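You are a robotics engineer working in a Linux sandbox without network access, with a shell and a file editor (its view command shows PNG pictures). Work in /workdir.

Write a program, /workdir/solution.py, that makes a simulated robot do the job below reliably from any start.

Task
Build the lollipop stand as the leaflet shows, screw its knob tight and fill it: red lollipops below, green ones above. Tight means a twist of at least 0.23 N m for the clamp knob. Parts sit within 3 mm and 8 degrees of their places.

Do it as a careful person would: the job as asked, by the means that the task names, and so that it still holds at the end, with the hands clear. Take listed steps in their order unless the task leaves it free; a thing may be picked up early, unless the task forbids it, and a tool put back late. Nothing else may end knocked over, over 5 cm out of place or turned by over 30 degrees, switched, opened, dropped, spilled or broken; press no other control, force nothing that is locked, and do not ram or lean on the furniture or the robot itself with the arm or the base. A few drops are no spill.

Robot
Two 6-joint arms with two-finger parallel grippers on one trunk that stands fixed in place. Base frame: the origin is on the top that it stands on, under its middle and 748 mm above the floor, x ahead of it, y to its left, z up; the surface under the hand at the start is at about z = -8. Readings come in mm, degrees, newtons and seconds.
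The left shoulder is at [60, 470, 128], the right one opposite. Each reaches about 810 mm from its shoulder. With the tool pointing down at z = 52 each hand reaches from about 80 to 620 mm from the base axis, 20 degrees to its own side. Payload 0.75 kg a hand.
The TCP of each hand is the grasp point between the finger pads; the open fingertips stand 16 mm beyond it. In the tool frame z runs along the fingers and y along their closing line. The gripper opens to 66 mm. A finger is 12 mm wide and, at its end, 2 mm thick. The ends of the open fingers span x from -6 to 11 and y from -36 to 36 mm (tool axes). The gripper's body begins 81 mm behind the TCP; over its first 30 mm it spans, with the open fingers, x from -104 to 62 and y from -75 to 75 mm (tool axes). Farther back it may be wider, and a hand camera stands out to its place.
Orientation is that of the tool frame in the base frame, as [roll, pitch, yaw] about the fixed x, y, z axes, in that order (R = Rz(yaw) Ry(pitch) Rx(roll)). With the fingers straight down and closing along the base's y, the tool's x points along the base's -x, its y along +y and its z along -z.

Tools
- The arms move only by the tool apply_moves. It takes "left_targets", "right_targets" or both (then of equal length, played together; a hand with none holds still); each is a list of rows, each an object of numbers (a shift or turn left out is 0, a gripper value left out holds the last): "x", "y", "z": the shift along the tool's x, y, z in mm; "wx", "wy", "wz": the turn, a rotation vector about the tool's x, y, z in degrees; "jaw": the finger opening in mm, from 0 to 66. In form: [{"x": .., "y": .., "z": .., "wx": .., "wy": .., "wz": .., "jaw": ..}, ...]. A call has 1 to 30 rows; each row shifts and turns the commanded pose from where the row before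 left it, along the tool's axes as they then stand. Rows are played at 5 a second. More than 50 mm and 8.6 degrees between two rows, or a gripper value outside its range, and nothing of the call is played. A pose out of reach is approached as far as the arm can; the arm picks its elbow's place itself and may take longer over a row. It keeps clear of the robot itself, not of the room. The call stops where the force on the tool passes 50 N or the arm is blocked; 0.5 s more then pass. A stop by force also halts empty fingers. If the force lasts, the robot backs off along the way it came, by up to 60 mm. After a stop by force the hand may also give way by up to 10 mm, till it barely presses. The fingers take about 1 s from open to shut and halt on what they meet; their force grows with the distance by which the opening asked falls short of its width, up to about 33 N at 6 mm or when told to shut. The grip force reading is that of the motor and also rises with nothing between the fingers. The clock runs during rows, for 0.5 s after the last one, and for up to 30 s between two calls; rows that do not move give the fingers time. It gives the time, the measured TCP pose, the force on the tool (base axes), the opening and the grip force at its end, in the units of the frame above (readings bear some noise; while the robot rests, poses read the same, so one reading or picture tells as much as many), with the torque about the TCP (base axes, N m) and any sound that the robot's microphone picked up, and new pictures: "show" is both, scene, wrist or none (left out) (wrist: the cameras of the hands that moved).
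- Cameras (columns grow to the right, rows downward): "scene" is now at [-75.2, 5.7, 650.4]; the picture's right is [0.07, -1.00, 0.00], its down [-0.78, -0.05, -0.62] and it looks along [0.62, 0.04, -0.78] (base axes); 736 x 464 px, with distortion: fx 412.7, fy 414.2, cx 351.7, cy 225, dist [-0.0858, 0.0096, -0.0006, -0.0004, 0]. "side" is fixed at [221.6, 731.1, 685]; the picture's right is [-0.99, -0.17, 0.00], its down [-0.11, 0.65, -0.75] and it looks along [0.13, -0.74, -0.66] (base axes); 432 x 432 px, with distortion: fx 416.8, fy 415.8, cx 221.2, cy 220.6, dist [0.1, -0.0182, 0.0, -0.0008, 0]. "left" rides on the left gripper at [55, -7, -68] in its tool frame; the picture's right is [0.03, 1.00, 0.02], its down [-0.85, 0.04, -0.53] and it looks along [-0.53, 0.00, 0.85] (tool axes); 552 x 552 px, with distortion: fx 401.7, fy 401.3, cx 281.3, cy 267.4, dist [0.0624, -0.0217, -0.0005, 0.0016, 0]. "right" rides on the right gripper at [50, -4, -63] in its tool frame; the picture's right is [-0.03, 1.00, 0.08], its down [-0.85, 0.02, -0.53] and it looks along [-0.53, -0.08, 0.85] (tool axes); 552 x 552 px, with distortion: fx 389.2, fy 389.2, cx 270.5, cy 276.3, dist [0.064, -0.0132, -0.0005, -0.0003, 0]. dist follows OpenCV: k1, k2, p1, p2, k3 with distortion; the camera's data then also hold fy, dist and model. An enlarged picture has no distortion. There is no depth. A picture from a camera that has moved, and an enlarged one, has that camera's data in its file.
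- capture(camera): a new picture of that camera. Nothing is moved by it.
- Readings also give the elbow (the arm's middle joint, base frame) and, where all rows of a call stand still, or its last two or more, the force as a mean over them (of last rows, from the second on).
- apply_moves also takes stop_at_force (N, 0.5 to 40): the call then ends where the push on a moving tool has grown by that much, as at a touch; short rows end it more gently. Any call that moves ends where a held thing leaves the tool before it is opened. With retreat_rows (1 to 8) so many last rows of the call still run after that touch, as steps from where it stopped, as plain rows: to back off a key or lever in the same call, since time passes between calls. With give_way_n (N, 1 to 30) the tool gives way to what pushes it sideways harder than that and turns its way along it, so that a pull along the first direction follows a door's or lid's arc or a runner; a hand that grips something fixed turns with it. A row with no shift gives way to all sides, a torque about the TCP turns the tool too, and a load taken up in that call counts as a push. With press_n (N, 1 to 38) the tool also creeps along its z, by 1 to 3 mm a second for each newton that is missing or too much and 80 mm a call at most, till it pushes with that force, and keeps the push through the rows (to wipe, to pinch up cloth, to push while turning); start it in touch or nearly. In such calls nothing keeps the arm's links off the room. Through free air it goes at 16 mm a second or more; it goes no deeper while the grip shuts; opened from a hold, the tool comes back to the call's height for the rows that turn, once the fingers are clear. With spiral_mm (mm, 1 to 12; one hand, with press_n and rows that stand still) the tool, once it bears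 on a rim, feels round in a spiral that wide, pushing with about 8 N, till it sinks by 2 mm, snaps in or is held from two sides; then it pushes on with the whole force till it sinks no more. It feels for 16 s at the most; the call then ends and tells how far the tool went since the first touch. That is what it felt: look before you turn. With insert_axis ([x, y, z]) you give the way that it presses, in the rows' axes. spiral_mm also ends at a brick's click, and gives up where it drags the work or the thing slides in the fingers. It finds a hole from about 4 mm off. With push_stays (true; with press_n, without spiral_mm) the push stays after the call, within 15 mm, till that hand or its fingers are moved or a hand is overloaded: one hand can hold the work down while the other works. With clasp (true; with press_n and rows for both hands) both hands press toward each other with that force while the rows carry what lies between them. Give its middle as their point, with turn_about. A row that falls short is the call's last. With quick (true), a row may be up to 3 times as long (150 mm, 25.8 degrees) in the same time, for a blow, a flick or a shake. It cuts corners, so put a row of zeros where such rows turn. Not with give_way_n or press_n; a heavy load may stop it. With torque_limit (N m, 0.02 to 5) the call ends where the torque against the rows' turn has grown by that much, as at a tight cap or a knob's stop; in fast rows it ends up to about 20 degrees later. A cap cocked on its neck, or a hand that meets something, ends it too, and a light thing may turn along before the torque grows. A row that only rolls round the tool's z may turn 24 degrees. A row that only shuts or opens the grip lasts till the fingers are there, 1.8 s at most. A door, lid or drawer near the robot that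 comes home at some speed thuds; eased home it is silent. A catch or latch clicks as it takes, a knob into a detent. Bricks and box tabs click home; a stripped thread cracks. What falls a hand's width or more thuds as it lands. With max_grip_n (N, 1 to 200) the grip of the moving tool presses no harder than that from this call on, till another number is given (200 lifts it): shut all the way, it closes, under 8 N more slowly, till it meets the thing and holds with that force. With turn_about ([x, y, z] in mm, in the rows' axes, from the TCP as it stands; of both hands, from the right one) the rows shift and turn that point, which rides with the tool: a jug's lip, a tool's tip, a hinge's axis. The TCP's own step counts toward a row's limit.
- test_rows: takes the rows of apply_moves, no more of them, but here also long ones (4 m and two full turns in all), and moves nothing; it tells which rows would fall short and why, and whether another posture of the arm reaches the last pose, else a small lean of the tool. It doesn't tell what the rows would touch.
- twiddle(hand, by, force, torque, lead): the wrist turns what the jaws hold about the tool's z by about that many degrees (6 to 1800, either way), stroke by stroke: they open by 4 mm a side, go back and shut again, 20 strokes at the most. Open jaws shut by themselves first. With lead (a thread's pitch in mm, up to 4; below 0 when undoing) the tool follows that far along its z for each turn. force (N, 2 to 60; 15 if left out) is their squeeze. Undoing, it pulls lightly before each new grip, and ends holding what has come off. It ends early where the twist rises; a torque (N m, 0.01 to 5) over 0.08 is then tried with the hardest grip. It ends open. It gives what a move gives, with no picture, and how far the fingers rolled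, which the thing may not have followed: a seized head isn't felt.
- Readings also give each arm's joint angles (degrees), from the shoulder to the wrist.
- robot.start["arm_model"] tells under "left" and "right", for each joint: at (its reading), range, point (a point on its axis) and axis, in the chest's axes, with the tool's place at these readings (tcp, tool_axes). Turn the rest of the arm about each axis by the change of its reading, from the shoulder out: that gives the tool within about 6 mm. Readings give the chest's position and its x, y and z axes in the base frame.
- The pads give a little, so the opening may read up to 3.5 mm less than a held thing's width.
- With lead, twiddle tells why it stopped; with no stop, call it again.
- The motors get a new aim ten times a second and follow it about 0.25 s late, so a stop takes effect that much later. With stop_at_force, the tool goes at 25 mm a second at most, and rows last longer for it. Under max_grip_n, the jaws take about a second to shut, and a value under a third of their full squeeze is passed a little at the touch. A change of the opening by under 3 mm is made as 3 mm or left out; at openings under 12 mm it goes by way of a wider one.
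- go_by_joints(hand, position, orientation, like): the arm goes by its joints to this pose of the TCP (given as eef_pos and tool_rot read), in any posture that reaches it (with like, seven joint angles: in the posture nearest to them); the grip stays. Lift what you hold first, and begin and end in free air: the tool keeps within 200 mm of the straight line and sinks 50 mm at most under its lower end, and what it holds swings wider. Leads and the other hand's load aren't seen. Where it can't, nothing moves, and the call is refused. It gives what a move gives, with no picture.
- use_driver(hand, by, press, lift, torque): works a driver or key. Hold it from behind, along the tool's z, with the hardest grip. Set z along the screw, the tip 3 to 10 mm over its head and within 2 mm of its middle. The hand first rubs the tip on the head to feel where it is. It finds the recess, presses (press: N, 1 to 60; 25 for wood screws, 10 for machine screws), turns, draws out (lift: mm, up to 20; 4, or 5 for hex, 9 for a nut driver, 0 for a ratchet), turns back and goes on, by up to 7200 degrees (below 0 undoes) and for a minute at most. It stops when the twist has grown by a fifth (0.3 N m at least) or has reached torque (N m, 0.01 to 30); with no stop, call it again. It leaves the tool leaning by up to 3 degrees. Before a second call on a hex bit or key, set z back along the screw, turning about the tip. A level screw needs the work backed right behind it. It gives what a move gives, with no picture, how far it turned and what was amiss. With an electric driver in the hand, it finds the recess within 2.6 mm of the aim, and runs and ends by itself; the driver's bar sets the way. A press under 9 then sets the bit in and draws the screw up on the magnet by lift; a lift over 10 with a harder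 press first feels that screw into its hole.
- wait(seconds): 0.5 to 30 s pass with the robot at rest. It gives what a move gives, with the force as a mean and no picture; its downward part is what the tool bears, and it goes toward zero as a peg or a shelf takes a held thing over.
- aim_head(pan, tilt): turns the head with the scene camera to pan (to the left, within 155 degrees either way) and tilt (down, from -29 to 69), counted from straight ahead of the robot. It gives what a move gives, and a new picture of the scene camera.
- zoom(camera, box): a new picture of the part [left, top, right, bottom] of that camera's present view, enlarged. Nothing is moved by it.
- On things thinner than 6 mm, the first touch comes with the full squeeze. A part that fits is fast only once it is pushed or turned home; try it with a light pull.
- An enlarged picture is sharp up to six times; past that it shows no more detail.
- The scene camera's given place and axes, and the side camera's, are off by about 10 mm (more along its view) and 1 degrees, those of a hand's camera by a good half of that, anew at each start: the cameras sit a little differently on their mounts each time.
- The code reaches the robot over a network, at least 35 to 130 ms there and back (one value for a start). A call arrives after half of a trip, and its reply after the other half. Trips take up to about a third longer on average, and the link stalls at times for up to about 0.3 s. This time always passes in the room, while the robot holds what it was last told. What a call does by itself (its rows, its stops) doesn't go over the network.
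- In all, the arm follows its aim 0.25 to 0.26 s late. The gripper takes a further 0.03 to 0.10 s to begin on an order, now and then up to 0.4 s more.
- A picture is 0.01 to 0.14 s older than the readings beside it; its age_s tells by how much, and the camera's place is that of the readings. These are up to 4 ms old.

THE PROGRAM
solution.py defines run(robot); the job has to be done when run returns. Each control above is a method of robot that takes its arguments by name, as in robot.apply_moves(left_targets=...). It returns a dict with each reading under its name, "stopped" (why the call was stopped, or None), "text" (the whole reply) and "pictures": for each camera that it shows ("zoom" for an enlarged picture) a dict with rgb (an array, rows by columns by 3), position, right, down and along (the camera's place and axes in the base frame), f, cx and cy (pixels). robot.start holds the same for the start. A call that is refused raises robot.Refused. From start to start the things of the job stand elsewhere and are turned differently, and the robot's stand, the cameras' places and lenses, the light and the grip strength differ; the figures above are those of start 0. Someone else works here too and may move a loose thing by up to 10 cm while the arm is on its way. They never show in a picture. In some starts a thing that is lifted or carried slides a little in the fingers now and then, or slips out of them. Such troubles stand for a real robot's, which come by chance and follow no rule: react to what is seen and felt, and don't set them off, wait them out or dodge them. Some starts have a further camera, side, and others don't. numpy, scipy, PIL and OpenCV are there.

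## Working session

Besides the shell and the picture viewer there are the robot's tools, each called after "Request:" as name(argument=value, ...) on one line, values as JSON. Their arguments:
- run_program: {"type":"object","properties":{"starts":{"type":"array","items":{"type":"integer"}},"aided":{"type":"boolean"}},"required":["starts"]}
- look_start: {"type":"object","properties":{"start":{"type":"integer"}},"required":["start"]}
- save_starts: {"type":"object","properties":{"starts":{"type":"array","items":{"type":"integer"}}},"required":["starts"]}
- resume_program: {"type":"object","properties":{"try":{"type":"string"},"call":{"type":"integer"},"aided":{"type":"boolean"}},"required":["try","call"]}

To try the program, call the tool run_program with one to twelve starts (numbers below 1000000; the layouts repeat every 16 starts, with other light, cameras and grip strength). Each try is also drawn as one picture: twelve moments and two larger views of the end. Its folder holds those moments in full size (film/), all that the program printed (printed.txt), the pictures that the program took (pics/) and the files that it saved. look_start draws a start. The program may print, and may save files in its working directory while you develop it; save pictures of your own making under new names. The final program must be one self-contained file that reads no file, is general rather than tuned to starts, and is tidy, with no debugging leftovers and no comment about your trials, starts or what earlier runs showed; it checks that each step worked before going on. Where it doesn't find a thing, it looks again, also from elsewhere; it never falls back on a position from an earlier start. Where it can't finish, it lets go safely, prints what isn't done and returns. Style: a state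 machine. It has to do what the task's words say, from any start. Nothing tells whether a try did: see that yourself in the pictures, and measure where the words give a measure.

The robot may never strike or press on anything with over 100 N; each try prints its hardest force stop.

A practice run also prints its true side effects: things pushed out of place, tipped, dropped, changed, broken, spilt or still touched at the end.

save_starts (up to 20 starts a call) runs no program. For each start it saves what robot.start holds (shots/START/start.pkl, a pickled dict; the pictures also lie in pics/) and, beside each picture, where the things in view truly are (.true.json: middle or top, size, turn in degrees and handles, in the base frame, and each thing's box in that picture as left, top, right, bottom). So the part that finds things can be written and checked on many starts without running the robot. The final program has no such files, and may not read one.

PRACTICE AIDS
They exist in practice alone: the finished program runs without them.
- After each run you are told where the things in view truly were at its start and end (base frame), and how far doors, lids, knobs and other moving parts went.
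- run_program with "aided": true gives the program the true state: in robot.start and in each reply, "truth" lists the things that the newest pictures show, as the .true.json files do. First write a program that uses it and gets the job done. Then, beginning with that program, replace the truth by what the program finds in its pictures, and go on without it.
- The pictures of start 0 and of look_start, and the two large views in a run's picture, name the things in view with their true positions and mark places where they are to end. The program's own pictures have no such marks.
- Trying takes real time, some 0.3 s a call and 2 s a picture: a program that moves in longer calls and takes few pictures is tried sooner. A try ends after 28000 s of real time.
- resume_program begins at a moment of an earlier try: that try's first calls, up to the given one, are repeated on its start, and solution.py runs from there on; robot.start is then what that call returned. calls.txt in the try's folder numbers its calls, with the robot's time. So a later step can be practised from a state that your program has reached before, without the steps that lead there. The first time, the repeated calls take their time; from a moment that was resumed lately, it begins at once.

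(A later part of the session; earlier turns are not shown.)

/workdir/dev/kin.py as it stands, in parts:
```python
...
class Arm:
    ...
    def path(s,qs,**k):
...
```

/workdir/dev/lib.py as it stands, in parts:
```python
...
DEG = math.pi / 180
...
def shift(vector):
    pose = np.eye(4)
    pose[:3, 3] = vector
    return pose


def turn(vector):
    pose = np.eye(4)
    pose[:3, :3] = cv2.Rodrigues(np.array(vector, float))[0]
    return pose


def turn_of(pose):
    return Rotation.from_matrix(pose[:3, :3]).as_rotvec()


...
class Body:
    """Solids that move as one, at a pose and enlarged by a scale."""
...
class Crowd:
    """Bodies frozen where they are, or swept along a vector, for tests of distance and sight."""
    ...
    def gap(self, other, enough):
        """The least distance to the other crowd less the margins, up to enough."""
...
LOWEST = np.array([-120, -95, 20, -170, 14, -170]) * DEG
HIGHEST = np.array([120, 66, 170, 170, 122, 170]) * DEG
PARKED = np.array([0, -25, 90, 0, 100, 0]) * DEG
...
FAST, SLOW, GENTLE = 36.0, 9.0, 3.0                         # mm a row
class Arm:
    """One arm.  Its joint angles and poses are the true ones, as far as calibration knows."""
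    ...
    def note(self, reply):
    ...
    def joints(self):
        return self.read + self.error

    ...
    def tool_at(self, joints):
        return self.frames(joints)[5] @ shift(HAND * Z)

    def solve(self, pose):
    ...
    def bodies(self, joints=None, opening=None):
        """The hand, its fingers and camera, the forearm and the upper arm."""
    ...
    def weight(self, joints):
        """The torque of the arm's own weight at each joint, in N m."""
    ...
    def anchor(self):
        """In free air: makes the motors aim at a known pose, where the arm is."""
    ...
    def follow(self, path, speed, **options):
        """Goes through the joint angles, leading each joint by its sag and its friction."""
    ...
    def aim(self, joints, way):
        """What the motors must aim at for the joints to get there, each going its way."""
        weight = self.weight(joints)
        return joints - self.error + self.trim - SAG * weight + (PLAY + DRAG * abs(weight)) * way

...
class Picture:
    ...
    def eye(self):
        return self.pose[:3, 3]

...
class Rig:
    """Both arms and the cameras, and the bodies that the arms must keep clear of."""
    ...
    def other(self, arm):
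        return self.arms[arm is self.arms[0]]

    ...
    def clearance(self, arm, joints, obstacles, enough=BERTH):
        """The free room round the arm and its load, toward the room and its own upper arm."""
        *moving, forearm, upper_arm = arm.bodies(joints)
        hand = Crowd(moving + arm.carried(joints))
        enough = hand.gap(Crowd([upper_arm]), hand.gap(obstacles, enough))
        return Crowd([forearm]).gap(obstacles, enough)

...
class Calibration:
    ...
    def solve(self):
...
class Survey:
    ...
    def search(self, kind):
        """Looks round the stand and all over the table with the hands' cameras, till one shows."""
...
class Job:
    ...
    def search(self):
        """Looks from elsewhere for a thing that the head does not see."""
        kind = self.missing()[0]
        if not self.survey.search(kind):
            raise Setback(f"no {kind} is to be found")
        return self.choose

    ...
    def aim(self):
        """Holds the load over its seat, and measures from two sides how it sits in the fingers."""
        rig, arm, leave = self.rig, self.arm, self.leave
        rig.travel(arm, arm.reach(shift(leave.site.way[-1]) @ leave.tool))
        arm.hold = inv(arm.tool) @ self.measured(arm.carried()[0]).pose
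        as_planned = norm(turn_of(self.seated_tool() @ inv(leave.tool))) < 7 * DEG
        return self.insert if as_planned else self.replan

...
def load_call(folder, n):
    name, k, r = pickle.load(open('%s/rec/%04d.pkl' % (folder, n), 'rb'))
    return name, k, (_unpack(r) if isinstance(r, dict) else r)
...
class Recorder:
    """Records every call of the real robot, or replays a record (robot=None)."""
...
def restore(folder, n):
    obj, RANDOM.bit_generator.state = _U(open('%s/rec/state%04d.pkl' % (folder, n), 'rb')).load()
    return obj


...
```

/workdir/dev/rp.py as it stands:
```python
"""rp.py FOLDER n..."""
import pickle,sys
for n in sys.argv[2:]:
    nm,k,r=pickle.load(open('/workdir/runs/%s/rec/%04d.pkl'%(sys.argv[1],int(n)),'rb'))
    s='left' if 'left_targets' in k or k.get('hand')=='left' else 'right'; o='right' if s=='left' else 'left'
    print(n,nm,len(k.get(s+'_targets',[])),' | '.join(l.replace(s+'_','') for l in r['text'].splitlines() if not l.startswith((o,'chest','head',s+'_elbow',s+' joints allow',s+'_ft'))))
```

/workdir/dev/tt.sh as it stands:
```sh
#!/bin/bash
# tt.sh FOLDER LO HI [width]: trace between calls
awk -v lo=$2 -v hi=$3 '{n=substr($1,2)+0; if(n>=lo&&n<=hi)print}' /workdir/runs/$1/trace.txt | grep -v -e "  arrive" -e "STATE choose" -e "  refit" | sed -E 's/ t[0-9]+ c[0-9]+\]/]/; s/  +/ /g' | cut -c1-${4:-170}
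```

View /workdir/dev/m.png

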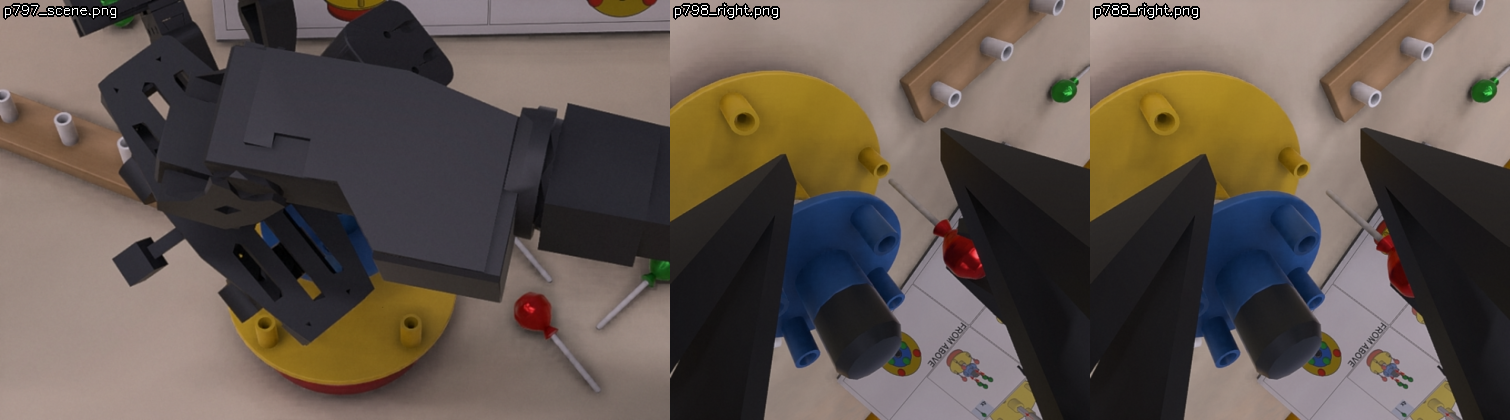

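```bash
cd /workdir/dev; cat build.py; python build.py lib; cat > t19.py <<'E'
import sys,lib
from lib import *
f='/workdir/runs/'+sys.argv[1]; n=int(sys.argv[2]); hi=int(sys.argv[3])
R=lib.Recorder(None,f,n); job=lib.restore(f,n)
cmd={a.side:a.command for a in job.rig.arms}
for m in range(n+1,hi+1):
    nm,k,r=lib.load_call(f,m)
    for a in job.rig.arms:
        if nm=='go_by_joints' and k['hand']==a.side:
            P=shift(k['position']); P[:3,:3]=Rotation.from_euler('xyz',k['orientation'],True).as_matrix(); cmd[a.side]=P
        rows=k.get(a.side+'_targets')
        if rows and cmd[a.side] is not None:
            for row in rows:
                cmd[a.side]=cmd[a.side]@shift([row.get(c,0) for c in 'xyz'])@turn(np.array([row.get('w'+c,0) for c in 'xyz'])*DEG)
            a.note(r); c=a.solve(cmd[a.side])
            print(m,a.side,'q',a.read/DEG,'c-q',(c-a.read)/DEG,'w',a.weight(a.joints)[1:3],'F',r[a.side+'_force'])
E
python t19.py 018_start9 779 821
```

```text
"""build.py final | dev [experiment.py] [resume FOLDER N]"""
import glob,sys,re
src=''.join(open(f).read() for f in sorted(glob.glob('/workdir/dev/src/*.py')))
a=sys.argv[1:]
if a[0]=='final':
    out=''.join(l for l in src.splitlines(True) if '# DEV' not in l).rstrip()+'\n'
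else:
    out=src+'\n\n'+open('/workdir/dev/devtools.py').read()
    open('/workdir/dev/lib.py','w').write(out)
    if a[0]=='lib': sys.exit()
    for x in a[1:]:
        if x.endswith('.py'): out+=open('/workdir/dev/'+x).read()
        else: out+='\n'+x+'\n'
compile(out,'solution.py','exec')
open('/workdir/solution.py','w').write(out)
print(len(out.splitlines()),'lines')
780 left q [-32.5  33.5  66.2 -41.2  95.6  85.1] c-q [-0.17 -1.37  1.13 -0.58 -0.46  0.8 ] w [8.48 3.9 ] F [-9.9, 7.3, -2.2]
781 left q [-37.1  39.2  54.6 -41.3 101.4 108.8] c-q [-0.43 -1.84  1.97 -0.44 -1.03  0.7 ] w [8.91 3.86] F [-12.0, 9.4, -2.3]
784 right q [36.7  32.02 57.37 38.65 93.96 -9.54] c-q [ 0.76 -0.92 -1.01  0.25  0.14  0.07] w [8.66 4.22] F [-11.3, -7.5, -2.9]
786 right q [ 77.12   9.48  72.65 -22.92  68.52 123.1 ] c-q [ 1.25 -2.05 -0.18 -1.04  0.2   0.7 ] w [6.62 4.44] F [2.6, 9.2, 3.2]
787 right q [ 77.39  38.29  52.57 -23.31  68.87 123.77] c-q [ 0.83 -1.21 -0.44 -0.5   0.03 -0.1 ] w [9.31 4.37] F [-1.0, -7.8, 0.2]
789 left q [-37.3  39.2  55.2 -41.  100.6 108.9] c-q [-0.34 -3.08  2.27 -0.19 -0.86  0.69] w [8.91 3.87] F [13.0, -9.6, 1.2]
790 left q [-37.5  39.1  57.7 -40.7  98.9 110.3] c-q [-0.29 -3.3   2.64 -0.31 -0.97  0.77] w [8.88 3.85] F [10.9, -7.8, -0.1]
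791 left q [-37.4  38.5  57.6 -41.   99.5 110. ] c-q [-0.27 -3.3   1.65 -0.58 -0.46  0.08] w [8.84 3.85] F [7.6, -5.2, -2.4]
792 left q [-37.5  38.8  58.2 -40.8  98.5 110.6] c-q [-0.3  -1.57  2.14 -0.28 -0.8   0.64] w [8.86 3.85] F [2.9, -1.8, 2.5]
793 left q [-37.4  38.8  56.2 -40.8 100.  109.7] c-q [-0.28 -3.74  2.3  -0.79 -0.91  0.34] w [8.88 3.86] F [6.6, -4.1, -2.6]
794 left q [-37.5  38.8  57.6 -40.9  98.8 110.4] c-q [-0.29 -3.49  2.74 -0.41 -1.05  0.8 ] w [8.87 3.85] F [14.1, -10.3, 1.2]
795 left q [-37.5  38.3  57.5 -41.   99.6 109.7] c-q [-0.18 -3.38  1.75 -0.54 -0.68  0.44] w [8.83 3.85] F [3.4, -2.9, -4.6]
796 left q [-37.5  38.3  58.5 -40.8  98.2 110.9] c-q [-0.18 -1.35  1.84 -0.24 -0.62  0.4 ] w [8.83 3.85] F [1.8, -1.8, 3.1]
799 left q [-37.5  38.3  56.8 -41.   99.9 109.4] c-q [-0.2  -2.05  1.34 -0.62 -0.47  0.27] w [8.84 3.86] F [-7.1, 5.9, -2.8]
800 left q [-37.5  38.7  57.9 -40.7  98.6 110.3] c-q [-0.19 -1.51  2.38 -0.41 -0.8   0.79] w [8.86 3.85] F [1.8, -0.5, 3.0]
801 left q [-37.5  38.6  56.5 -41.   99.8 109.6] c-q [-0.22 -3.5   1.93 -0.7  -0.69  0.51] w [8.86 3.86] F [2.8, -2.1, -4.8]
802 left q [-37.5  38.8  57.5 -40.7  99.  110.3] c-q [-0.21 -2.18  2.78 -0.5  -1.23  0.96] w [8.87 3.85] F [3.4, -2.2, 2.9]
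803 left q [-37.5  38.4  57.4 -41.   99.4 109.8] c-q [-0.23 -3.43  1.79 -0.8  -0.6   0.48] w [8.84 3.86] F [4.7, -3.3, -4.3]
804 left q [-37.5  38.6  57.8 -40.9  98.2 110.8] c-q [-0.21 -1.59  2.48 -0.4  -0.74  0.63] w [8.86 3.86] F [1.3, -0.8, 3.2]
805 left q [-37.6  38.6  56.3 -41.2  99.8 109.7] c-q [-0.14 -3.61  2.13 -0.56 -0.75  0.4 ] w [8.87 3.87] F [5.2, -4.2, -3.4]
806 left q [-37.6  38.8  57.4 -40.9  98.9 110.4] c-q [-0.03 -2.33  2.88 -0.36 -1.19  0.86] w [8.87 3.86] F [3.9, -2.6, 1.5]
809 left q [-37.6  38.3  57.  -41.2  99.8 109.9] c-q [ 0.11 -3.51  1.98 -0.68 -0.78  0.16] w [8.84 3.86] F [5.7, -4.1, -4.1]
810 left q [-37.5  38.7  57.9 -40.9  98.4 110.4] c-q [ 0.03 -1.82  2.45 -0.41 -0.98  0.78] w [8.86 3.86] F [-3.2, 2.4, 0.5]
811 left q [-37.5  38.   57.  -41.2  99.1 109.9] c-q [-0.06 -3.22  1.5  -0.65 -0.27  0.29] w [8.83 3.88] F [5.6, -5.3, -4.1]
812 left q [-37.5  38.3  58.4 -41.   98.1 110.8] c-q [-0.07 -1.49  1.95 -0.35 -0.61  0.54] w [8.83 3.86] F [1.9, -0.6, 3.7]
813 left q [-37.5  38.7  56.5 -41.2 100.1 109.4] c-q [-0.06 -1.92  2.   -0.63 -0.99  0.67] w [8.86 3.86] F [-7.8, 5.6, -0.9]
814 left q [-37.5  38.7  57.5 -40.8  99.  110.6] c-q [-0.07 -3.03  2.85 -0.53 -1.22  0.62] w [8.86 3.85] F [9.1, -7.4, 1.4]
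815 left q [-37.5  38.3  57.5 -41.2  99.5 110.1] c-q [-0.06 -3.37  1.76 -0.74 -0.73 -0.01] w [8.83 3.86] F [7.0, -5.5, -3.1]
816 left q [-37.5  38.6  58.6 -41.1  98.1 110.7] c-q [-0.07 -1.64  1.75 -0.34 -0.67  0.54] w [8.85 3.85] F [-6.1, 4.4, 0.5]
819 left q [-37.5  38.9  59.6 -41.2  97.  111.9] c-q [-0.07 -1.46  2.4   0.07 -0.86  0.63] w [8.86 3.84] F [2.8, -1.3, 6.7]
820 left q [-37.5  38.7  59.8 -41.   96.9 112.1] c-q [-0.21 -3.04  2.2  -0.35 -0.76  0.43] w [8.84 3.84] F [12.9, -10.3, 2.1]
821 left q [-37.5  39.   59.8 -40.8  97.  111.8] c-q [-0.21 -3.34  2.2  -0.55 -0.86  0.73] w [8.86 3.83] F [14.4, -10.0, -0.4]
```

```bash
cd /workdir/dev; cat > t20.py <<'E'
"""desync of the command over a run"""
import sys,lib,pickle,os
from lib import *
f='/workdir/runs/'+sys.argv[1]; side=sys.argv[2]; lo,hi=int(sys.argv[3]),int(sys.argv[4]); step=int(sys.argv[5])
R=lib.Recorder(None,f,0); a=Arm(R,side); cmd=None; acc=[]
for m in range(1,hi+1):
    p='%s/rec/%04d.pkl'%(f,m)
    if not os.path.exists(p): break
    if os.path.getsize(p)>60000: continue
    nm,k,r=lib.load_call(f,m)
    if isinstance(r,str): continue
    if nm=='go_by_joints' and k['hand']==side:
        cmd=shift(k['position']); cmd[:3,:3]=Rotation.from_euler('xyz',k['orientation'],True).as_matrix()
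        if m>=lo: print(m,'anchor')
        acc=[]
    rows=k.get(side+'_targets')
    if rows and cmd is not None:
        for row in rows:
            cmd=cmd@shift([row.get(c,0) for c in 'xyz'])@turn(np.array([row.get('w'+c,0) for c in 'xyz'])*DEG)
        if r['stopped'] or 'press_n' in k: cmd=None; continue
        a.note(r); E=a.tool_at(a.aim(a.read,0))
        acc.append(np.r_[cmd[:3,3]-E[:3,3],turn_of(cmd@inv(E))/DEG,(inv(E)@cmd)[:3,3],turn_of(inv(E)@cmd)/DEG])
        if len(acc)==step:
            if m>=lo: print(m,len(rows),np.round(np.mean(acc,0),1),a.read/DEG if step==1 else '')
            acc=[]
E
python t20.py 018_start9 left 0 1468 12
```

```text
2 anchor
35 18 [ 0.4 -0.1 -1.3  0.1  0.1 -0.1 -0.3  0.4  1.2 -0.   0.1 -0. ] 
87 4 [ 0.4  0.9  0.5 -0.2 -0.   0.   0.4 -0.5 -0.6  0.3  0.1  0. ] 
127 6 [ 0.3 -0.3 -0.8 -0.1  0.1 -0.1 -0.6  0.1  1.  -0.2  0.1 -0. ] 
146 4 [ 1.1  0.2  0.6 -0.2 -0.   0.   1.4  0.3 -0.2 -0.3  0.2 -0.2] 
160 4 [ 0.3 -0.2  2.8 -0.4 -0.1 -0.1  1.7 -0.3 -2.2 -0.   0.4  0.2] 
174 7 [-0.1  0.4 -7.7  0.7  0.6  0.1 -4.6  0.2  6.2 -0.5 -0.7 -0.4] 
260 17 [ 0.7  0.4 -0.7  0.1 -0.1  0.  -1.  -0.   0.2  0.1 -0.1  0. ] 
434 8 [ 0.6 -0.7 -0.4 -0.   0.4 -0.2 -0.7 -0.7  0.3 -0.   0.2 -0.1] 
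461 8 [-0.6 -1.1 -3.3  0.2  0.4 -0.2 -0.6 -0.2  2.7 -0.   0.2 -0.1] 
477 6 [-0.8 -0.1  3.8 -0.3 -0.3 -0.2 -1.9 -0.4 -3.5 -0.3 -0.2  0.3] 
493 7 [ 0.2  0.5  1.2 -0.  -0.1 -0.1  0.1 -0.1 -1.3 -0.   0.   0.1] 
528 2 [ 0.6  0.6 -3.4  0.2  0.  -0.1  1.9  0.7  2.9  0.3  0.   0. ] 
541 30 [-0.3  0.1  1.4 -0.2 -0.1 -0.1 -0.5  0.  -1.5 -0.2  0.1  0.1] 
565 1 [-0.   0.8  4.4 -0.7 -0.2  0.1 -0.3  0.4 -4.4  0.7  0.2 -0.1] 
583 8 [-0.3  0.7  1.7 -0.3 -0.   0.  -0.3  0.4 -1.7  0.1  0.3 -0.1] 
591 anchor
609 anchor
625 anchor
638 1 [-0.3  0.3 -2.   0.1  0.1 -0.  -0.5  0.1  2.  -0.1  0.   0. ] 
645 anchor
658 1 [-0.7 -0.3 -0.  -0.2 -0.  -0.1  0.2  0.8 -0.  -0.   0.3  0.1] 
665 anchor
683 anchor
696 1 [-1.  -0.1 -0.8  0.1  0.  -0.  -0.2  0.9  0.8 -0.1  0.   0. ] 
708 anchor
777 6 [-2.2  0.2 -2.7  0.1  0.5  0.1  0.4  2.3  1.9 -0.1  0.1 -0.4] 
796 7 [-0.7  0.   0.2  0.   0.  -0.1 -0.6  0.1  0.2  0.1  0.1  0. ] 
812 8 [ 0.   0.9 -1.   0.1  0.2 -0.   1.  -0.7  0.4  0.2 -0.1 -0.2] 
840 4 [ 0.1  0.8  1.8 -0.1 -0.2  0.1 -0.8 -0.5 -1.7 -0.1  0.1  0. ] 
854 4 [-0.1  0.1  0.9 -0.   0.1  0.1 -0.6 -0.  -0.7 -0.  -0.1 -0.1] 
870 13 [ 0.   0.4 -0.2  0.2  0.  -0.   0.3 -0.3  0.   0.2  0.1 -0.1] 
898 7 [-0.6  0.3  3.3 -0.  -0.2 -0.1 -2.4 -0.3 -2.3 -0.1  0.1  0.2] 
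912 8 [ 0.1  1.4 -0.9  0.3  0.1  0.1  1.1 -1.2  0.   0.2  0.1 -0.3] 
939 4 [-0.5  1.3  1.4  0.1 -0.2 -0.  -0.8 -1.2 -1.3  0.   0.2  0. ] 
955 5 [ 0.1  1.1  0.9  0.1 -0.   0.  -0.2 -0.7 -1.2  0.1  0.1 -0.1] 
977 14 [-0.1  1.4  0.3  0.2 -0.   0.   0.2 -1.1 -0.8  0.1  0.1 -0.1] 
1011 30 [-1.   1.4 -0.6  0.3  0.1 -0.  -0.4 -0.3 -0.4  0.   0.   0.1] 
1087 7 [ 0.4  0.2  1.1  0.   0.1 -0.2 -0.8  0.  -0.9  0.  -0.   0. ] 
1114 9 [-1.  -0.5 -1.8  0.2  0.1 -0.2  1.4 -1.5  1.3  0.1  0.2  0.1] 
1135 4 [-0.2  0.   1.6  0.1 -0.  -0.3  0.9 -0.1 -0.9 -0.3 -0.1  0.1] 
1149 4 [-0.2  0.7  1.1  0.1 -0.1 -0.2  0.8  0.6 -0.9 -0.2 -0.1  0.1] 
1182 9 [-0.4  1.2 -4.6  0.5  0.6 -0.3 -3.6  1.4  2.7 -0.6  0.3 -0.4] 
1288 10 [-0.4  0.7  1.1  0.1 -0.3 -0.4 -0.6 -0.7 -1.9  0.1 -0.2  0.5] 
1339 5 [ 0.7  1.  -0.4  0.1  0.3 -0.   0.2  0.5  0.4 -0.2  0.   0. ] 
1357 5 [ 0.1  1.3  4.4 -0.2 -0.1 -0.3  0.6 -1.7 -2.6 -0.1  0.2 -0. ] 
1378 6 [ 0.6  1.9  1.2  0.2 -0.  -0.1  0.3 -2.2  0.3  0.   0.1  0.2] 
1409 25 [ 0.   1.8 -2.3  0.6  0.2 -0.1 -1.7  1.2  1.5  0.2 -0.   0.4] 
1426 5 [-0.1  3.2  2.5  0.1 -0.1 -0.3 -0.8  1.3 -2.8 -0.3  0.1  0.2] 
1440 4 [-0.5  1.4  2.7  0.1 -0.2 -0.2 -1.5 -1.2 -2.4  0.1  0.2  0.2] 
1456 9 [ 0.   1.6  2.7  0.1 -0.1 -0.2 -1.1 -1.  -2.8  0.1  0.2  0.2] 
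```

```bash
cd /workdir/dev; grep -h -E "\] (left|right|head|calibration) " ../runs/018_start*/trace.txt | cut -c1-170
```

```text
[81 t125 c7] calibration 8 [(75), (72)] 0.03 0.04
[81 t125 c7] left [-0.13 -0.15 -0.05 -0.71 -0.56 -1.62] [-2.65  1.1   1.31] [-0.03  0.55 -0.05] [ 0.65 -2.09 -0.29]
[81 t125 c7] right [-0.17  0.18 -0.07 -0.52  0.54  0.86] [-6.14 -0.79  5.83] [-0.23 -0.07  0.04] [-1.01 -1.02  0.41]
[81 t125 c7] head [-0.12  2.27  4.38] [ 0.51  0.21 -0.  ] level -7.85 [ 0.09 -0.04 -0.39  0.23 -0.2   0.3  -0.04  0.03]
[80 t118 c7] calibration 9 [(75), (66)] 0.25 0.04
[80 t118 c10] calibration 9 [(75), (66)] 0.25 0.04
[80 t118 c13] calibration 9 [(75), (66)] 0.25 0.04
[80 t118 c16] calibration 9 [(75), (66)] 0.25 0.04
[80 t118 c16] left [-1.59  0.02  0.06  3.53 -1.08  3.99] [ 2.57 -8.1  -7.03] [ 0.14 -0.36  0.19] [-1.63 -3.32 -0.05]
[80 t118 c16] right [ 0.04 -0.33  0.05 -1.38  1.35 -0.81] [-2.68  2.74 -2.63] [ 0.37  0.33 -0.05] [-0.98 -0.26 -0.26]
[80 t118 c16] head [-5.58  5.05  4.46] [ 0.41 -0.61 -0.42] level -6.90 [-0.07 -0.06 -0.2   0.29 11.64  0.15 14.   -0.11 -0.01]
[78 t112 c7] calibration 10 [(77), (72)] 0.04 0.05
[78 t112 c7] left [-0.51  0.22  0.25 -0.01 -2.2   3.22] [-5.05 -4.39  5.16] [-0.22  0.47  0.14] [-3.74 -1.3   0.71]
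[78 t112 c7] right [-1.02  0.2  -0.17  1.37 -0.18 -1.09] [-1.63  6.17  7.94] [ 0.15  0.09 -0.08] [-7.35 -2.32  2.29]
[78 t112 c7] head [ 12.27  -2.35 -15.77] [ 0.82 -1.11  0.1 ] level -7.08 [ 0.01  0.2   0.31  0.08  0.02  0.02  0.11 -0.3  -0.47  0.  ]
[75 t112 c6] calibration 8 [(50), (46)] 0.02 0.04
[75 t112 c6] left [-0.35  0.1  -0.11  1.48  1.24 -2.33] [-7.81 -4.45 10.03] [ 0.11 -0.4  -0.02] [ 2.34  0.01 -0.26]
[75 t112 c6] right [ 0.22  0.07 -0.14 -0.79  0.6   1.62] [-3.14 -0.89  0.44] [-0.17 -0.16  0.05] [ 0.66  1.79 -0.4 ]
[75 t112 c6] head [-0.48 -4.87 -7.66] [-0.59  0.11  0.89] level -1.75 [ 0.14  0.1   0.01 -0.19 -0.05 -0.32 -0.07  0.41]
[81 t133 c7] calibration 8 [(55), (53)] 0.07 0.04
[81 t133 c7] left [-1.46  0.93 -1.25  3.43 -0.74  0.95] [-0.33 -0.64 -2.58] [0.09 0.28 0.03] [ 1.02 -4.06  1.02]
[81 t133 c7] right [ 0.01  0.09  0.42 -1.72 -0.77  5.  ] [-3.11  9.35 -4.48] [-0.15  0.31  0.06] [-0.06 -1.01  1.31]
[81 t133 c7] head [  6.47  -2.4  -13.75] [ 1.5   0.2  -0.21] level -6.28 [ 0.11 -0.21 -0.09 -0.29 -0.08 -0.18  0.52  0.24]
[76 t110 c6] calibration 8 [(62), (70)] 0.03 0.04
[76 t110 c6] left [ 0.69  0.19  0.38 -0.02  0.26 -0.44] [-0.07  1.28 -2.84] [ 0.61  0.02 -0.03] [-3.01 -0.01  1.65]
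[76 t110 c6] right [ 1.81 -0.29 -0.36 -3.37 -2.11 -2.08] [ 1.92 -2.07  2.36] [ 0.09  0.11 -0.04] [-3.11  1.83 -4.28]
[76 t110 c6] head [  0.72 -11.73  10.33] [ 0.46 -0.77  0.36] level -3.81 [ 0.04 -0.37  0.09 -0.12  0.04  0.06  0.37 -0.09]
[79 t126 c7] calibration 8 [(70), (60)] 0.03 0.03
[79 t126 c7] left [ 0.22  0.   -0.2  -1.42  0.5   3.51] [ 5.87 -1.16 -2.7 ] [-0.04  0.57  0.11] [ 0.09 -0.39  0.37]
[79 t126 c7] right [-0.65  0.24 -0.01  1.29  2.07  0.96] [3.41 3.16 1.65] [-0.3   0.31 -0.  ] [ 1.36 -2.86  0.39]
[79 t126 c7] head [-4.48  7.75 -7.56] [ 0.36 -0.52 -0.75] level -4.98 [ 0.03  0.02  0.05  0.24  0.23 -0.4  -0.11 -0.06]
[75 t122 c7] calibration 8 [(51), (57)] 0.02 0.04
[75 t122 c7] left [ 1.73 -0.22 -0.14 -3.82  3.33 -1.82] [-1.34 -2.01  2.4 ] [ 0.77 -0.41 -0.03] [0.93 0.1  0.49]
[75 t122 c7] right [ 0.41  0.28 -0.22  0.11 -0.46  0.93] [ 4.28 -1.12 -1.45] [-0.5  -0.26  0.04] [-4.13 -3.59 -1.18]
[75 t122 c7] head [-3.23 -0.26  1.03] [ 0.18 -0.96  1.07] level -4.81 [-0.15  0.1  -0.26  0.07  0.02  0.01  0.16  0.04]
[79 t123 c7] calibration 8 [(69), (59)] 0.12 0.04
[79 t123 c7] left [-0.07  0.1   0.16  1.81  1.6  -1.02] [ 3.33 11.57 -3.27] [ 0.43  0.71 -0.13] [ 1.71 -0.32  1.64]
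[79 t123 c7] right [ 0.72  0.34  0.04 -0.95 -0.64  1.81] [-1.14 -5.32 -7.19] [ 0.44 -0.25  0.1 ] [0.99 2.48 0.37]
[79 t123 c7] head [ -1.83  -5.28 -11.98] [-0.5  -0.17  0.6 ] level -6.22 [ 0.16 -0.06 12.96 -0.1   0.02 -0.27  0.32 -0.08]
[84 t138 c7] calibration 10 [(58), (68)] 0.16 0.04
[84 t138 c7] left [-0.54  0.07  0.29  0.87  1.03  1.12] [ 0.54 -2.22 -1.49] [-0.49 -0.32  0.05] [ 5.79 -1.5   0.37]
[84 t138 c7] right [-0.76 -0.34  0.09  1.65  1.4   4.23] [3.99 1.65 2.09] [0.45 0.02 0.11] [ 2.98 -1.92 -1.13]
[84 t138 c7] head [-2.04 -4.65 -5.42] [1.16 0.48 0.06] level -2.34 [ 0.04 -0.13 -0.17  0.22 -0.03 -0.03  0.01  0.01  0.03  0.06]
```

```bash
cd /workdir/dev; python t20.py 018_start6 right 118 182 1 | cut -c1-130; python rp.py 018_start6 123 143 144 146 147 153 154 156 157 | sed -E 's/eef_pos.*joint angles/ja/' | cut -c1-420; ./tt.sh 018_start6 118 182 110
```

```text
120 30 [-1.2  0.2 -1.9 -0.6  0.   0.6 -2.2 -0.2 -0.6  0.4 -0.1 -0.7] [ 76.01 -24.91 143.84 -82.19  68.24 -66.38]
121 13 [-1.2 -3.  -1.4 -0.4 -0.2  0.3 -2.2 -0.5 -2.7  0.2  0.1 -0.5] [ 100.97  -24.53  161.23 -108.69   58.29  -87.43]
123 30 [-12.8  19.4   5.5   8.5   6.3 -19.9 -20.1   7.3 -10.6  -8.1 -16.4  13.1] [ 33.13 -16.83 141.73 -14.72  80.47 -73.84]
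124 15 [ 27.1 -29.9   9.4   8.6   6.3 -20.   -0.1 -19.5 -36.5  -0.6 -18.1  13.6] [ -2.06 -11.11 123.47  44.22  97.48 -67.84]
143 30 [ 56.6  96.7  29.5  -8.1 -51.6  52.  -48.1 -46.  -94.8  70.3  21.5  -4.9] [ 48.36  -7.76 138.25 -14.9   89.32 -41.33]
144 11 [ -44.9  228.3   50.    22.8  -75.7   94.  -154.9   57.9 -171.2  119.6    2.9  -27.8] [ 48.34  -7.75 138.29 -14.91  89.27 -
146 21 [ 119.7   59.6   -6.4   22.2  -58.    42.3  -50.2   -5.2 -124.    69.8  -20.9  -18.7] [ 22.13  -4.74 139.28   9.13 119.94 -
147 22 [ 101.9   54.5   34.7   59.6  -72.1  -64.4  -16.2   23.6 -117.2    0.7 -111.4  -21.9] [ 22.14  -4.78 139.29   9.14 119.96 -
153 25 [  85.9   36.5  121.8   21.1  -50.1   -0.    59.9   72.2 -121.4   33.6  -41.9   -8.2] [ 22.14  -4.78 139.29   9.14 119.96 -
154 13 [ 233.2  132.2   19.7   58.3  -43.5  -42.1  -85.5   21.5 -254.    -2.8  -77.1  -33.2] [ 22.14  -4.78 139.29   9.14 119.96 -
156 13 [ 11.2   4.8   4.5   2.1  -4.9  -0.   -0.4   2.2 -12.8   3.3  -4.1  -0.8] [ 22.14  -4.78 139.29   9.14 119.96 -34.25]
157 21 [  5.    1.3  14.5   1.8  -6.5  -0.1 -12.8   4.9  -7.1   1.   -4.5  -4.9] [-45.49 -34.44 131.47  44.32 114.43 -78.38]
159 16 [ -1.5  -0.5  24.2   2.2  -6.2   0.2  -3.7  -2.  -23.9  -2.   -6.2   0.6] [  1.87 -22.53  91.45  -3.66  99.47  -0.54]
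167 12 [ 14.    8.2  21.5   3.   -4.8   0.  -10.2  22.3 -11.3  -3.2  -3.1  -3.4] [-23.    -1.04 120.65  36.21  85.64 -26.87]
169 1 [ 14.    7.9  21.9   2.7  -4.8   0.4 -10.1  22.4 -11.6  -3.   -2.9  -3.6] [-23.1   -1.06 120.87  36.48  85.47 -26.86]
170 12 [ 24.8  11.7  29.9   2.1  -5.7   0.2 -24.3   9.6 -31.   -1.8  -5.8  -0.1] [ 30.06   4.65 120.12  -0.18  58.9   27.01]
172 8 [ 28.4  12.5  23.5   2.5  -5.9  -0.7 -28.    9.6 -25.2  -2.1  -6.    0.8] [ 30.66   9.25 123.69  -0.3   51.54  26.58]
173 17 [ 28.7  12.1  33.1   2.4  -6.1   0.1 -30.3  10.9 -32.   -2.1  -6.2  -0. ] [ 30.23   8.57 123.06  -0.8   47.67  28.17]
174 6 [ 28.3  13.4  37.5   2.6  -6.4   0.7 -29.5  11.5 -37.2  -2.3  -6.5  -0.6] [ 30.35   8.18 122.77  -1.22  49.65  28.14]
175 10 [ 28.2  12.8  31.5   2.4  -5.5   0.1 -29.6  10.7 -31.1  -2.   -5.7  -0. ] [ 30.43   9.28 123.28  -1.38  47.86  27.87]
176 7 [ 28.3  13.1  38.    2.9  -6.5  -0.  -29.2  10.8 -38.1  -2.5  -6.7   0.1] [ 30.23   8.42 122.6   -1.15  50.33  27.67]
177 10 [ 27.8  13.8  31.1   2.4  -5.7   0.2 -29.2  11.8 -30.7  -2.1  -5.8  -0.1] [ 30.29   8.56 123.24  -1.37  48.62  27.89]
178 6 [ 28.9  14.6  37.9   2.6  -6.2   0.2 -30.1  12.4 -37.7  -2.3  -6.4  -0.2] [ 30.29   8.   123.16  -0.99  49.79  27.53]
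179 11 [ 34.6  15.1  30.9   2.9  -6.7  -1.2 -35.4  11.5 -31.6  -2.4  -6.8   1.3] [ 30.62   9.11 123.76  -1.15  49.46  26.66]
180 1 [ 27.7  11.3  30.9   2.1  -5.4   0.1 -28.6   9.2 -30.7  -1.8  -5.5  -0. ] [ 30.58   9.55 123.11  -1.19  48.25  27.98]
181 1 [ 26.1  18.6  30.6   2.8  -5.8  -0.1 -27.3  16.3 -30.8  -2.4  -5.9   0.2] [ 29.56   9.49 123.11  -1.68  48.91  27.07]
182 10 [ 23.8  10.8  36.6   2.6  -6.2  -0.1 -23.    7.9 -37.8  -2.3  -6.3   0.3] [ 29.31   3.9  120.12  -1.74  60.11  27.64]
123 apply_moves 30 t: 205.4 | ja: [33.1, -16.8, 0.0, 141.8, -14.7, 80.4, -73.9] | right hand out of reach, approached as far as the arm can: row 27 (row 27: the arm would meet the robot's body; short by 3.0 mm and 3.0 degrees)
143 apply_moves 30 t: 239.6 | ja: [48.3, -7.8, 0.0, 138.3, -14.9, 89.3, -41.4] | right hand out of reach, approached as far as the arm can: row 15 (row 15: the arm would meet the robot's body; short by 5.0 mm and 4.0 degrees)
144 apply_moves 11 t: 240.4 | ja: [48.4, -7.8, 0.0, 138.3, -14.9, 89.3, -41.4] | right hand out of reach, approached as far as the arm can: row 1 (row 1: the arm would meet the robot's body; short by 16.0 mm and 6.0 degrees)
146 apply_moves 21 t: 242.9 | ja: [22.1, -4.7, 0.0, 139.3, 9.1, 119.9, -34.3] | right hand out of reach, approached as far as the arm can: row 8 (row 8: the arm would meet the robot's body; short by 9.0 mm and 5.0 degrees)
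147 apply_moves 22 t: 243.8 | ja: [22.1, -4.7, 0.0, 139.3, 9.1, 119.9, -34.3] | right hand out of reach, approached as far as the arm can: row 1 (row 1: the arm would meet the robot's body; short by 10.0 mm and 3.0 degrees)
153 apply_moves 25 t: 248.6 | ja: [22.1, -4.7, 0.0, 139.3, 9.1, 119.9, -34.3] | right hand out of reach, approached as far as the arm can: row 1 (row 1: the arm would meet the robot's body; short by 8.0 mm and 8.0 degrees)
154 apply_moves 13 t: 249.4 | ja: [22.1, -4.7, 0.0, 139.3, 9.1, 119.9, -34.3] | right hand out of reach, approached as far as the arm can: row 1 (row 1: the arm would meet the robot's body; short by 11.0 mm and 3.0 degrees)
156 apply_moves 13 t: 250.6 | ja: [22.1, -4.7, 0.0, 139.3, 9.1, 119.9, -34.3] | right hand out of reach, approached as far as the arm can: row 1 (row 1: the arm would meet the robot's body; short by 27.0 mm and 8.0 degrees)
157 apply_moves 21 t: 255.4 | ja: [-45.5, -34.5, 0.0, 131.5, 44.3, 114.4, -78.4]
[119] view right 0 0.40
[122] view right 1 0.25
[125] stand [-0. 0.02 0. ] -0.79 0.55
[125] measured [ 1.6 -1.06 -0.33] [-0.14 0.86 0.35] 3 0.49
[125] STATE insert
[129] stand [-0.01 0.01 0. ] -0.59 0.54
[129] glance [-0.11 -0.38 -0.32] [-0.02 -0.32 -0.04] 0.56 off [ 0.32 -0.14 109.47]
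[130] down 95.10 [ 0.25 0.13 -0.39] [0.29 0.26 0.04] [-0.2, 0.0, 3.4] 27.60
[131] down 85.39 [ 0.25 -0.12 0.23] [0.11 0.27 0.17] [1.5, -2.7, 3.1] 27.60
[132] down 75.68 [-0.25 -0.37 0.44] [0.24 0.16 0.13] [0.6, -1.0, 2.8] 27.60
[133] down 65.97 [ 0.27 0.39 -0.04] [0.12 0.11 0.22] [0.7, -2.6, 2.5] 27.60
[134] down 56.26 [ 0.56 0.03 -0.91] [0.31 0.08 0.18] [-0.3, -1.3, 3.0] 27.60
[135] down 46.55 [ 0.67 -0.02 0.1 ] [ 0.26 -0.02 0.22] [1.1, -2.5, 3.1] 27.60
[136] down 36.84 [ 0.29 0.63 -0.17] [ 0.26 -0.04 0.16] [2.1, -3.1, 2.8] 27.60
[137] down 27.13 [0.98 0.18 0.75] [ 0.27 -0.05 0.29] [-0.5, -0.9, 2.8] 27.60
[138] down 17.42 [ 1.29 -0.07 1.47] [ 0.21 -0.15 0.33] [1.0, -2.4, 3.1] 27.60
[139] down 7.71 [ 0.99 -0.73 0.1 ] [ 0.28 -0.09 0.36] [0.8, -2.2, 3.8] 27.60
[140] down -2.00 [ 1.11 -0.48 0.13] [ 0.28 -0.11 0.3 ] [0.3, -1.6, 3.5] 27.60
[142] view right 0 0.44
[145] view right 0 0.41
[148] stand [-0. -0. 0.] -1.25 0.58
[148] measured [-0.73 0.11 0.15] [-0.28 -0.35 -0.09] 2 0.68
[148] seated [ 0.44 -0.24 -1.73] [-0.01 -0. 1. ]
[148] STATE release
[150] STATE verify
[152] view right 0 0.43
[155] view right 0 0.45
[158] stand [-0. 0.01 0. ] -0.26 0.56
[158] measured [-0.44 0.05 0.01] [-0.14 0.63 0.1 ] 2 0.66
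[158] mounted large tier [ 0. -0.2 -1.71] [0. 0. 1.]
[158] STATE look
[164] stand [ 0.23 -0.36 0. ] 1.74 0.65
[165] find green [436.32 -58.23 6.62] [-0.31 0.93 0.18] 0.72
[165] STATE inspect
[166] view right 1 0.97
[168] inspect sleeve [ 351.89 -304.9 -4.96] [-2.93 1.58 0. ] [0. 0. 1.] 0.00 0.98 0.87
[168] plan sleeve takes 1 direct 0.00 tried 0 ('right', 0.0, array([ 352., -305., -5.]), array([ 0., 0., -1.])
[168] STATE pick
[171] pre-grasp [-0.68 1.28 0. ] 0.73
[180] grip 14.40 25.87 33.40
[181] SETBACK the fingers did not close on the sleeve
[181] STATE recover
[182] STATE look
```

```bash
cd /workdir/dev; cat > e2.py <<'E'

import re
def run(robot):
    rig = Rig(robot)
    for arm in rig.arms:
        arm.anchor()
        raised = np.r_[arm.joints[0], PARKED[1:5], arm.joints[5]]
        arm.follow([arm.joints, raised], FAST)
        arm.follow([raised, PARKED], FAST)
    out = []
    def test(arm, path):
        poses = [arm.command] + [arm.tool_at(q) for q in path]
        moves = [inv(a) @ b for a, b in zip(poses, poses[1:])]
        rows = [dict(zip(("x", "y", "z", "wx", "wy", "wz"), np.r_[m[:3, 3], turn_of(m) / DEG].tolist())) for m in moves]
        try: r = robot.test_rows(**{arm.side + "_targets": rows})
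        except robot.Refused as e: return None, 'refused ' + str(e)
        m = re.search(r'rows? (\d+)', r['text'])
        return (int(m.group(1)) if m and 'short' in r['text'] else None), r['text']
    seed = int(robot.start['left_eef_pos'][0] * 10) % 1000
    rng = np.random.default_rng(seed)
    t0 = time.time()
    for phase, count in ((0, 260), (1, 90)):
        if phase == 1:
            a = rig.arms[0]; a.follow([a.joints, a.solve(shift([280, 60, 260]) @ turn(Y * 3.0) @ turn(X*0.3))], FAST)
        n = 0
        while n < count:
            arm = rig.arms[1] if phase else rig.arms[n % 2]
            goal = rng.uniform(LOWEST + 3 * DEG, HIGHEST - 3 * DEG)
            T = arm.tool_at(goal)
            if T[2, 2] > 0.1 or T[0, 3] < -60 or abs(T[1, 3]) > 620: continue
            B = arm.bodies(goal)
            if Crowd(B).low[:, 2].min() < -10: continue
            if phase: 
                if Crowd(B[:5]).gap(Crowd(rig.other(arm).bodies()), 5) >= 5: continue
            elif rig.clearance(arm, goal, Crowd(rig.room[2:]), 15) >= 15 and Crowd(B[:5]).gap(Crowd([Body('room', np.eye(4))]), 5) >= 5: continue
            n += 1
            path = np.linspace(PARKED, goal, 30)
            k, text = test(arm, path)
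            if n < 3: print(k, text[-600:])
            if k and k > 1:
                path = np.vstack([np.linspace(PARKED, path[k - 2], 14), np.linspace(path[k - 2], path[k - 1], 17)[1:]])
                k, text = test(arm, path)
            out.append((arm.side, path, k, text, rig.other(arm).joints))
    pickle.dump(out, open('limits.pkl', 'wb')); print(time.time() - t0)
E
python build.py dev e2.py
```

```text
2190 lines
```

Request:
run_program(starts=[0,1], aided=true)

```text
start 0: the program ran to its end; ended at 69 s after 488 calls; force stops 0; side effects: none; picture: runs/019_start0/film.png
truly, at the start (base frame, mm): large tier middle [223.0, 253.0, 5.0], turned -149.0 degrees; small tier middle [241.0, -82.0, 5.0], turned 125.0 degrees; spacer sleeve middle [293.0, -345.0, 12.0], turned 152.0 degrees; red lollipop middle [437.0, 104.0, 4.0], turned -102.0 degrees; green lollipop middle [501.0, 290.0, 0.0], turned -17.0 degrees; green lollipop middle [314.0, 204.0, 0.0], turned 10.0 degrees; red lollipop middle [392.0, 95.0, 0.0], turned -98.0 degrees; green lollipop middle [237.0, -229.0, 0.0], turned 176.0 degrees; red lollipop middle [507.0, -106.0, 0.0], turned 104.0 degrees; green lollipop middle [468.0, 191.0, 6.0], turned -94.0 degrees; red lollipop middle [402.0, -288.0, 0.0], turned 124.0 degrees; clamp knob middle [464.0, -139.0, 5.0], turned -52.0 degrees; lollipop stand foot middle [288.0, 43.0, 63.0], turned -122.0 degrees; lollipop holder middle [398.0, -161.0, 12.0], turned -91.0 degrees; lollipop holder middle [432.0, 242.0, 9.0], turned -91.0 degrees; leaflet middle [645.0, 149.0, 122.0], turned -99.0 degrees
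truly, at the end (base frame, mm): large tier middle [223.0, 253.0, 5.0], turned -149.0 degrees; small tier middle [241.0, -82.0, 5.0], turned 125.0 degrees; spacer sleeve middle [293.0, -345.0, 12.0], turned 152.0 degrees; red lollipop middle [437.0, 104.0, 4.0], turned -102.0 degrees; green lollipop middle [501.0, 290.0, 0.0], turned -17.0 degrees; green lollipop middle [314.0, 204.0, 0.0], turned 10.0 degrees; red lollipop middle [392.0, 95.0, 0.0], turned -98.0 degrees; green lollipop middle [237.0, -229.0, 0.0], turned 176.0 degrees; red lollipop middle [507.0, -106.0, 0.0], turned 104.0 degrees; green lollipop middle [468.0, 191.0, 6.0], turned -94.0 degrees; red lollipop middle [402.0, -288.0, 0.0], turned 124.0 degrees; clamp knob middle [464.0, -139.0, 5.0], turned -52.0 degrees; lollipop stand foot middle [288.0, 43.0, 63.0], turned -122.0 degrees; lollipop holder middle [398.0, -161.0, 12.0], turned -91.0 degrees; lollipop holder middle [432.0, 242.0, 9.0], turned -91.0 degrees; leaflet middle [645.0, 149.0, 122.0], turned -99.0 degrees
None every row is in reach
None every row is in reach
27 right hand would fall short: row 27, 28, 29, 30 (row 27: the arm would meet the other arm; short by 8.0 mm and 1.0 degrees; no clear posture reaches the last pose from here; it does with the tool turned by [4.0, -14.0, 1.0] degrees about the base axes)
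23 right hand would fall short: row 23, 24, 25, 26, 27, 28, 29, 30 (row 23: the arm would meet the other arm; short by 24.0 mm and 3.0 degrees; another posture of the arm reaches the last pose)
90.45756936073303

start 1: the program ran to its end; ended at 80 s after 486 calls; force stops 0; side effects: none; picture: runs/019_start1/film.png
truly, at the start (base frame, mm): large tier middle [171.0, 301.0, 6.0], turned -102.0 degrees; small tier middle [156.0, -27.0, 6.0], turned 27.0 degrees; spacer sleeve middle [70.0, -274.0, 13.0], turned -40.0 degrees; red lollipop middle [71.0, 129.0, 1.0], turned 108.0 degrees; green lollipop middle [392.0, 245.0, 9.0], turned -80.0 degrees; green lollipop middle [616.0, 427.0, 1.0], turned -91.0 degrees; red lollipop middle [348.0, 68.0, 7.0], turned -147.0 degrees; green lollipop middle [602.0, 149.0, 28.0], turned 45.0 degrees; red lollipop middle [295.0, -94.0, 1.0], turned 32.0 degrees; green lollipop middle [149.0, 145.0, 1.0], turned -21.0 degrees; red lollipop middle [508.0, 4.0, 1.0], turned -4.0 degrees; clamp knob middle [292.0, -224.0, 6.0], turned 35.0 degrees; lollipop holder middle [434.0, 288.0, 11.0], turned -96.0 degrees; lollipop holder middle [375.0, -108.0, 14.0], turned -92.0 degrees
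truly, at the end (base frame, mm): large tier middle [171.0, 301.0, 6.0], turned -102.0 degrees; small tier middle [156.0, -27.0, 6.0], turned 27.0 degrees; spacer sleeve middle [70.0, -274.0, 13.0], turned -40.0 degrees; red lollipop middle [71.0, 129.0, 1.0], turned 108.0 degrees; green lollipop middle [392.0, 245.0, 9.0], turned -80.0 degrees; green lollipop middle [616.0, 427.0, 1.0], turned -91.0 degrees; red lollipop middle [348.0, 68.0, 7.0], turned -147.0 degrees; green lollipop middle [602.0, 149.0, 28.0], turned 45.0 degrees; red lollipop middle [295.0, -94.0, 1.0], turned 32.0 degrees; green lollipop middle [149.0, 145.0, 1.0], turned -21.0 degrees; red lollipop middle [508.0, 4.0, 1.0], turned -4.0 degrees; clamp knob middle [292.0, -224.0, 6.0], turned 35.0 degrees; lollipop stand foot middle [295.0, 107.0, 66.0], turned -89.0 degrees; lollipop holder middle [375.0, -108.0, 14.0], turned -92.0 degrees; lollipop holder middle [434.0, 288.0, 11.0], turned -96.0 degrees; leaflet middle [645.0, 11.0, 118.0], turned -108.0 degrees
None every row is in reach
28 right hand would fall short: row 28, 29, 30 (row 28: the arm would meet the robot's body; short by 13.0 mm and 3.0 degrees; no clear posture reaches the last pose from here)
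None every row is in reach
21 right hand would fall short: row 21, 22, 23, 24, 25, 26, 27, 28, 29, 30 (row 21: the arm would meet the other arm; short by 21.0 mm and 3.0 degrees; another posture of the arm reaches the last pose)
95.40442109107971
```

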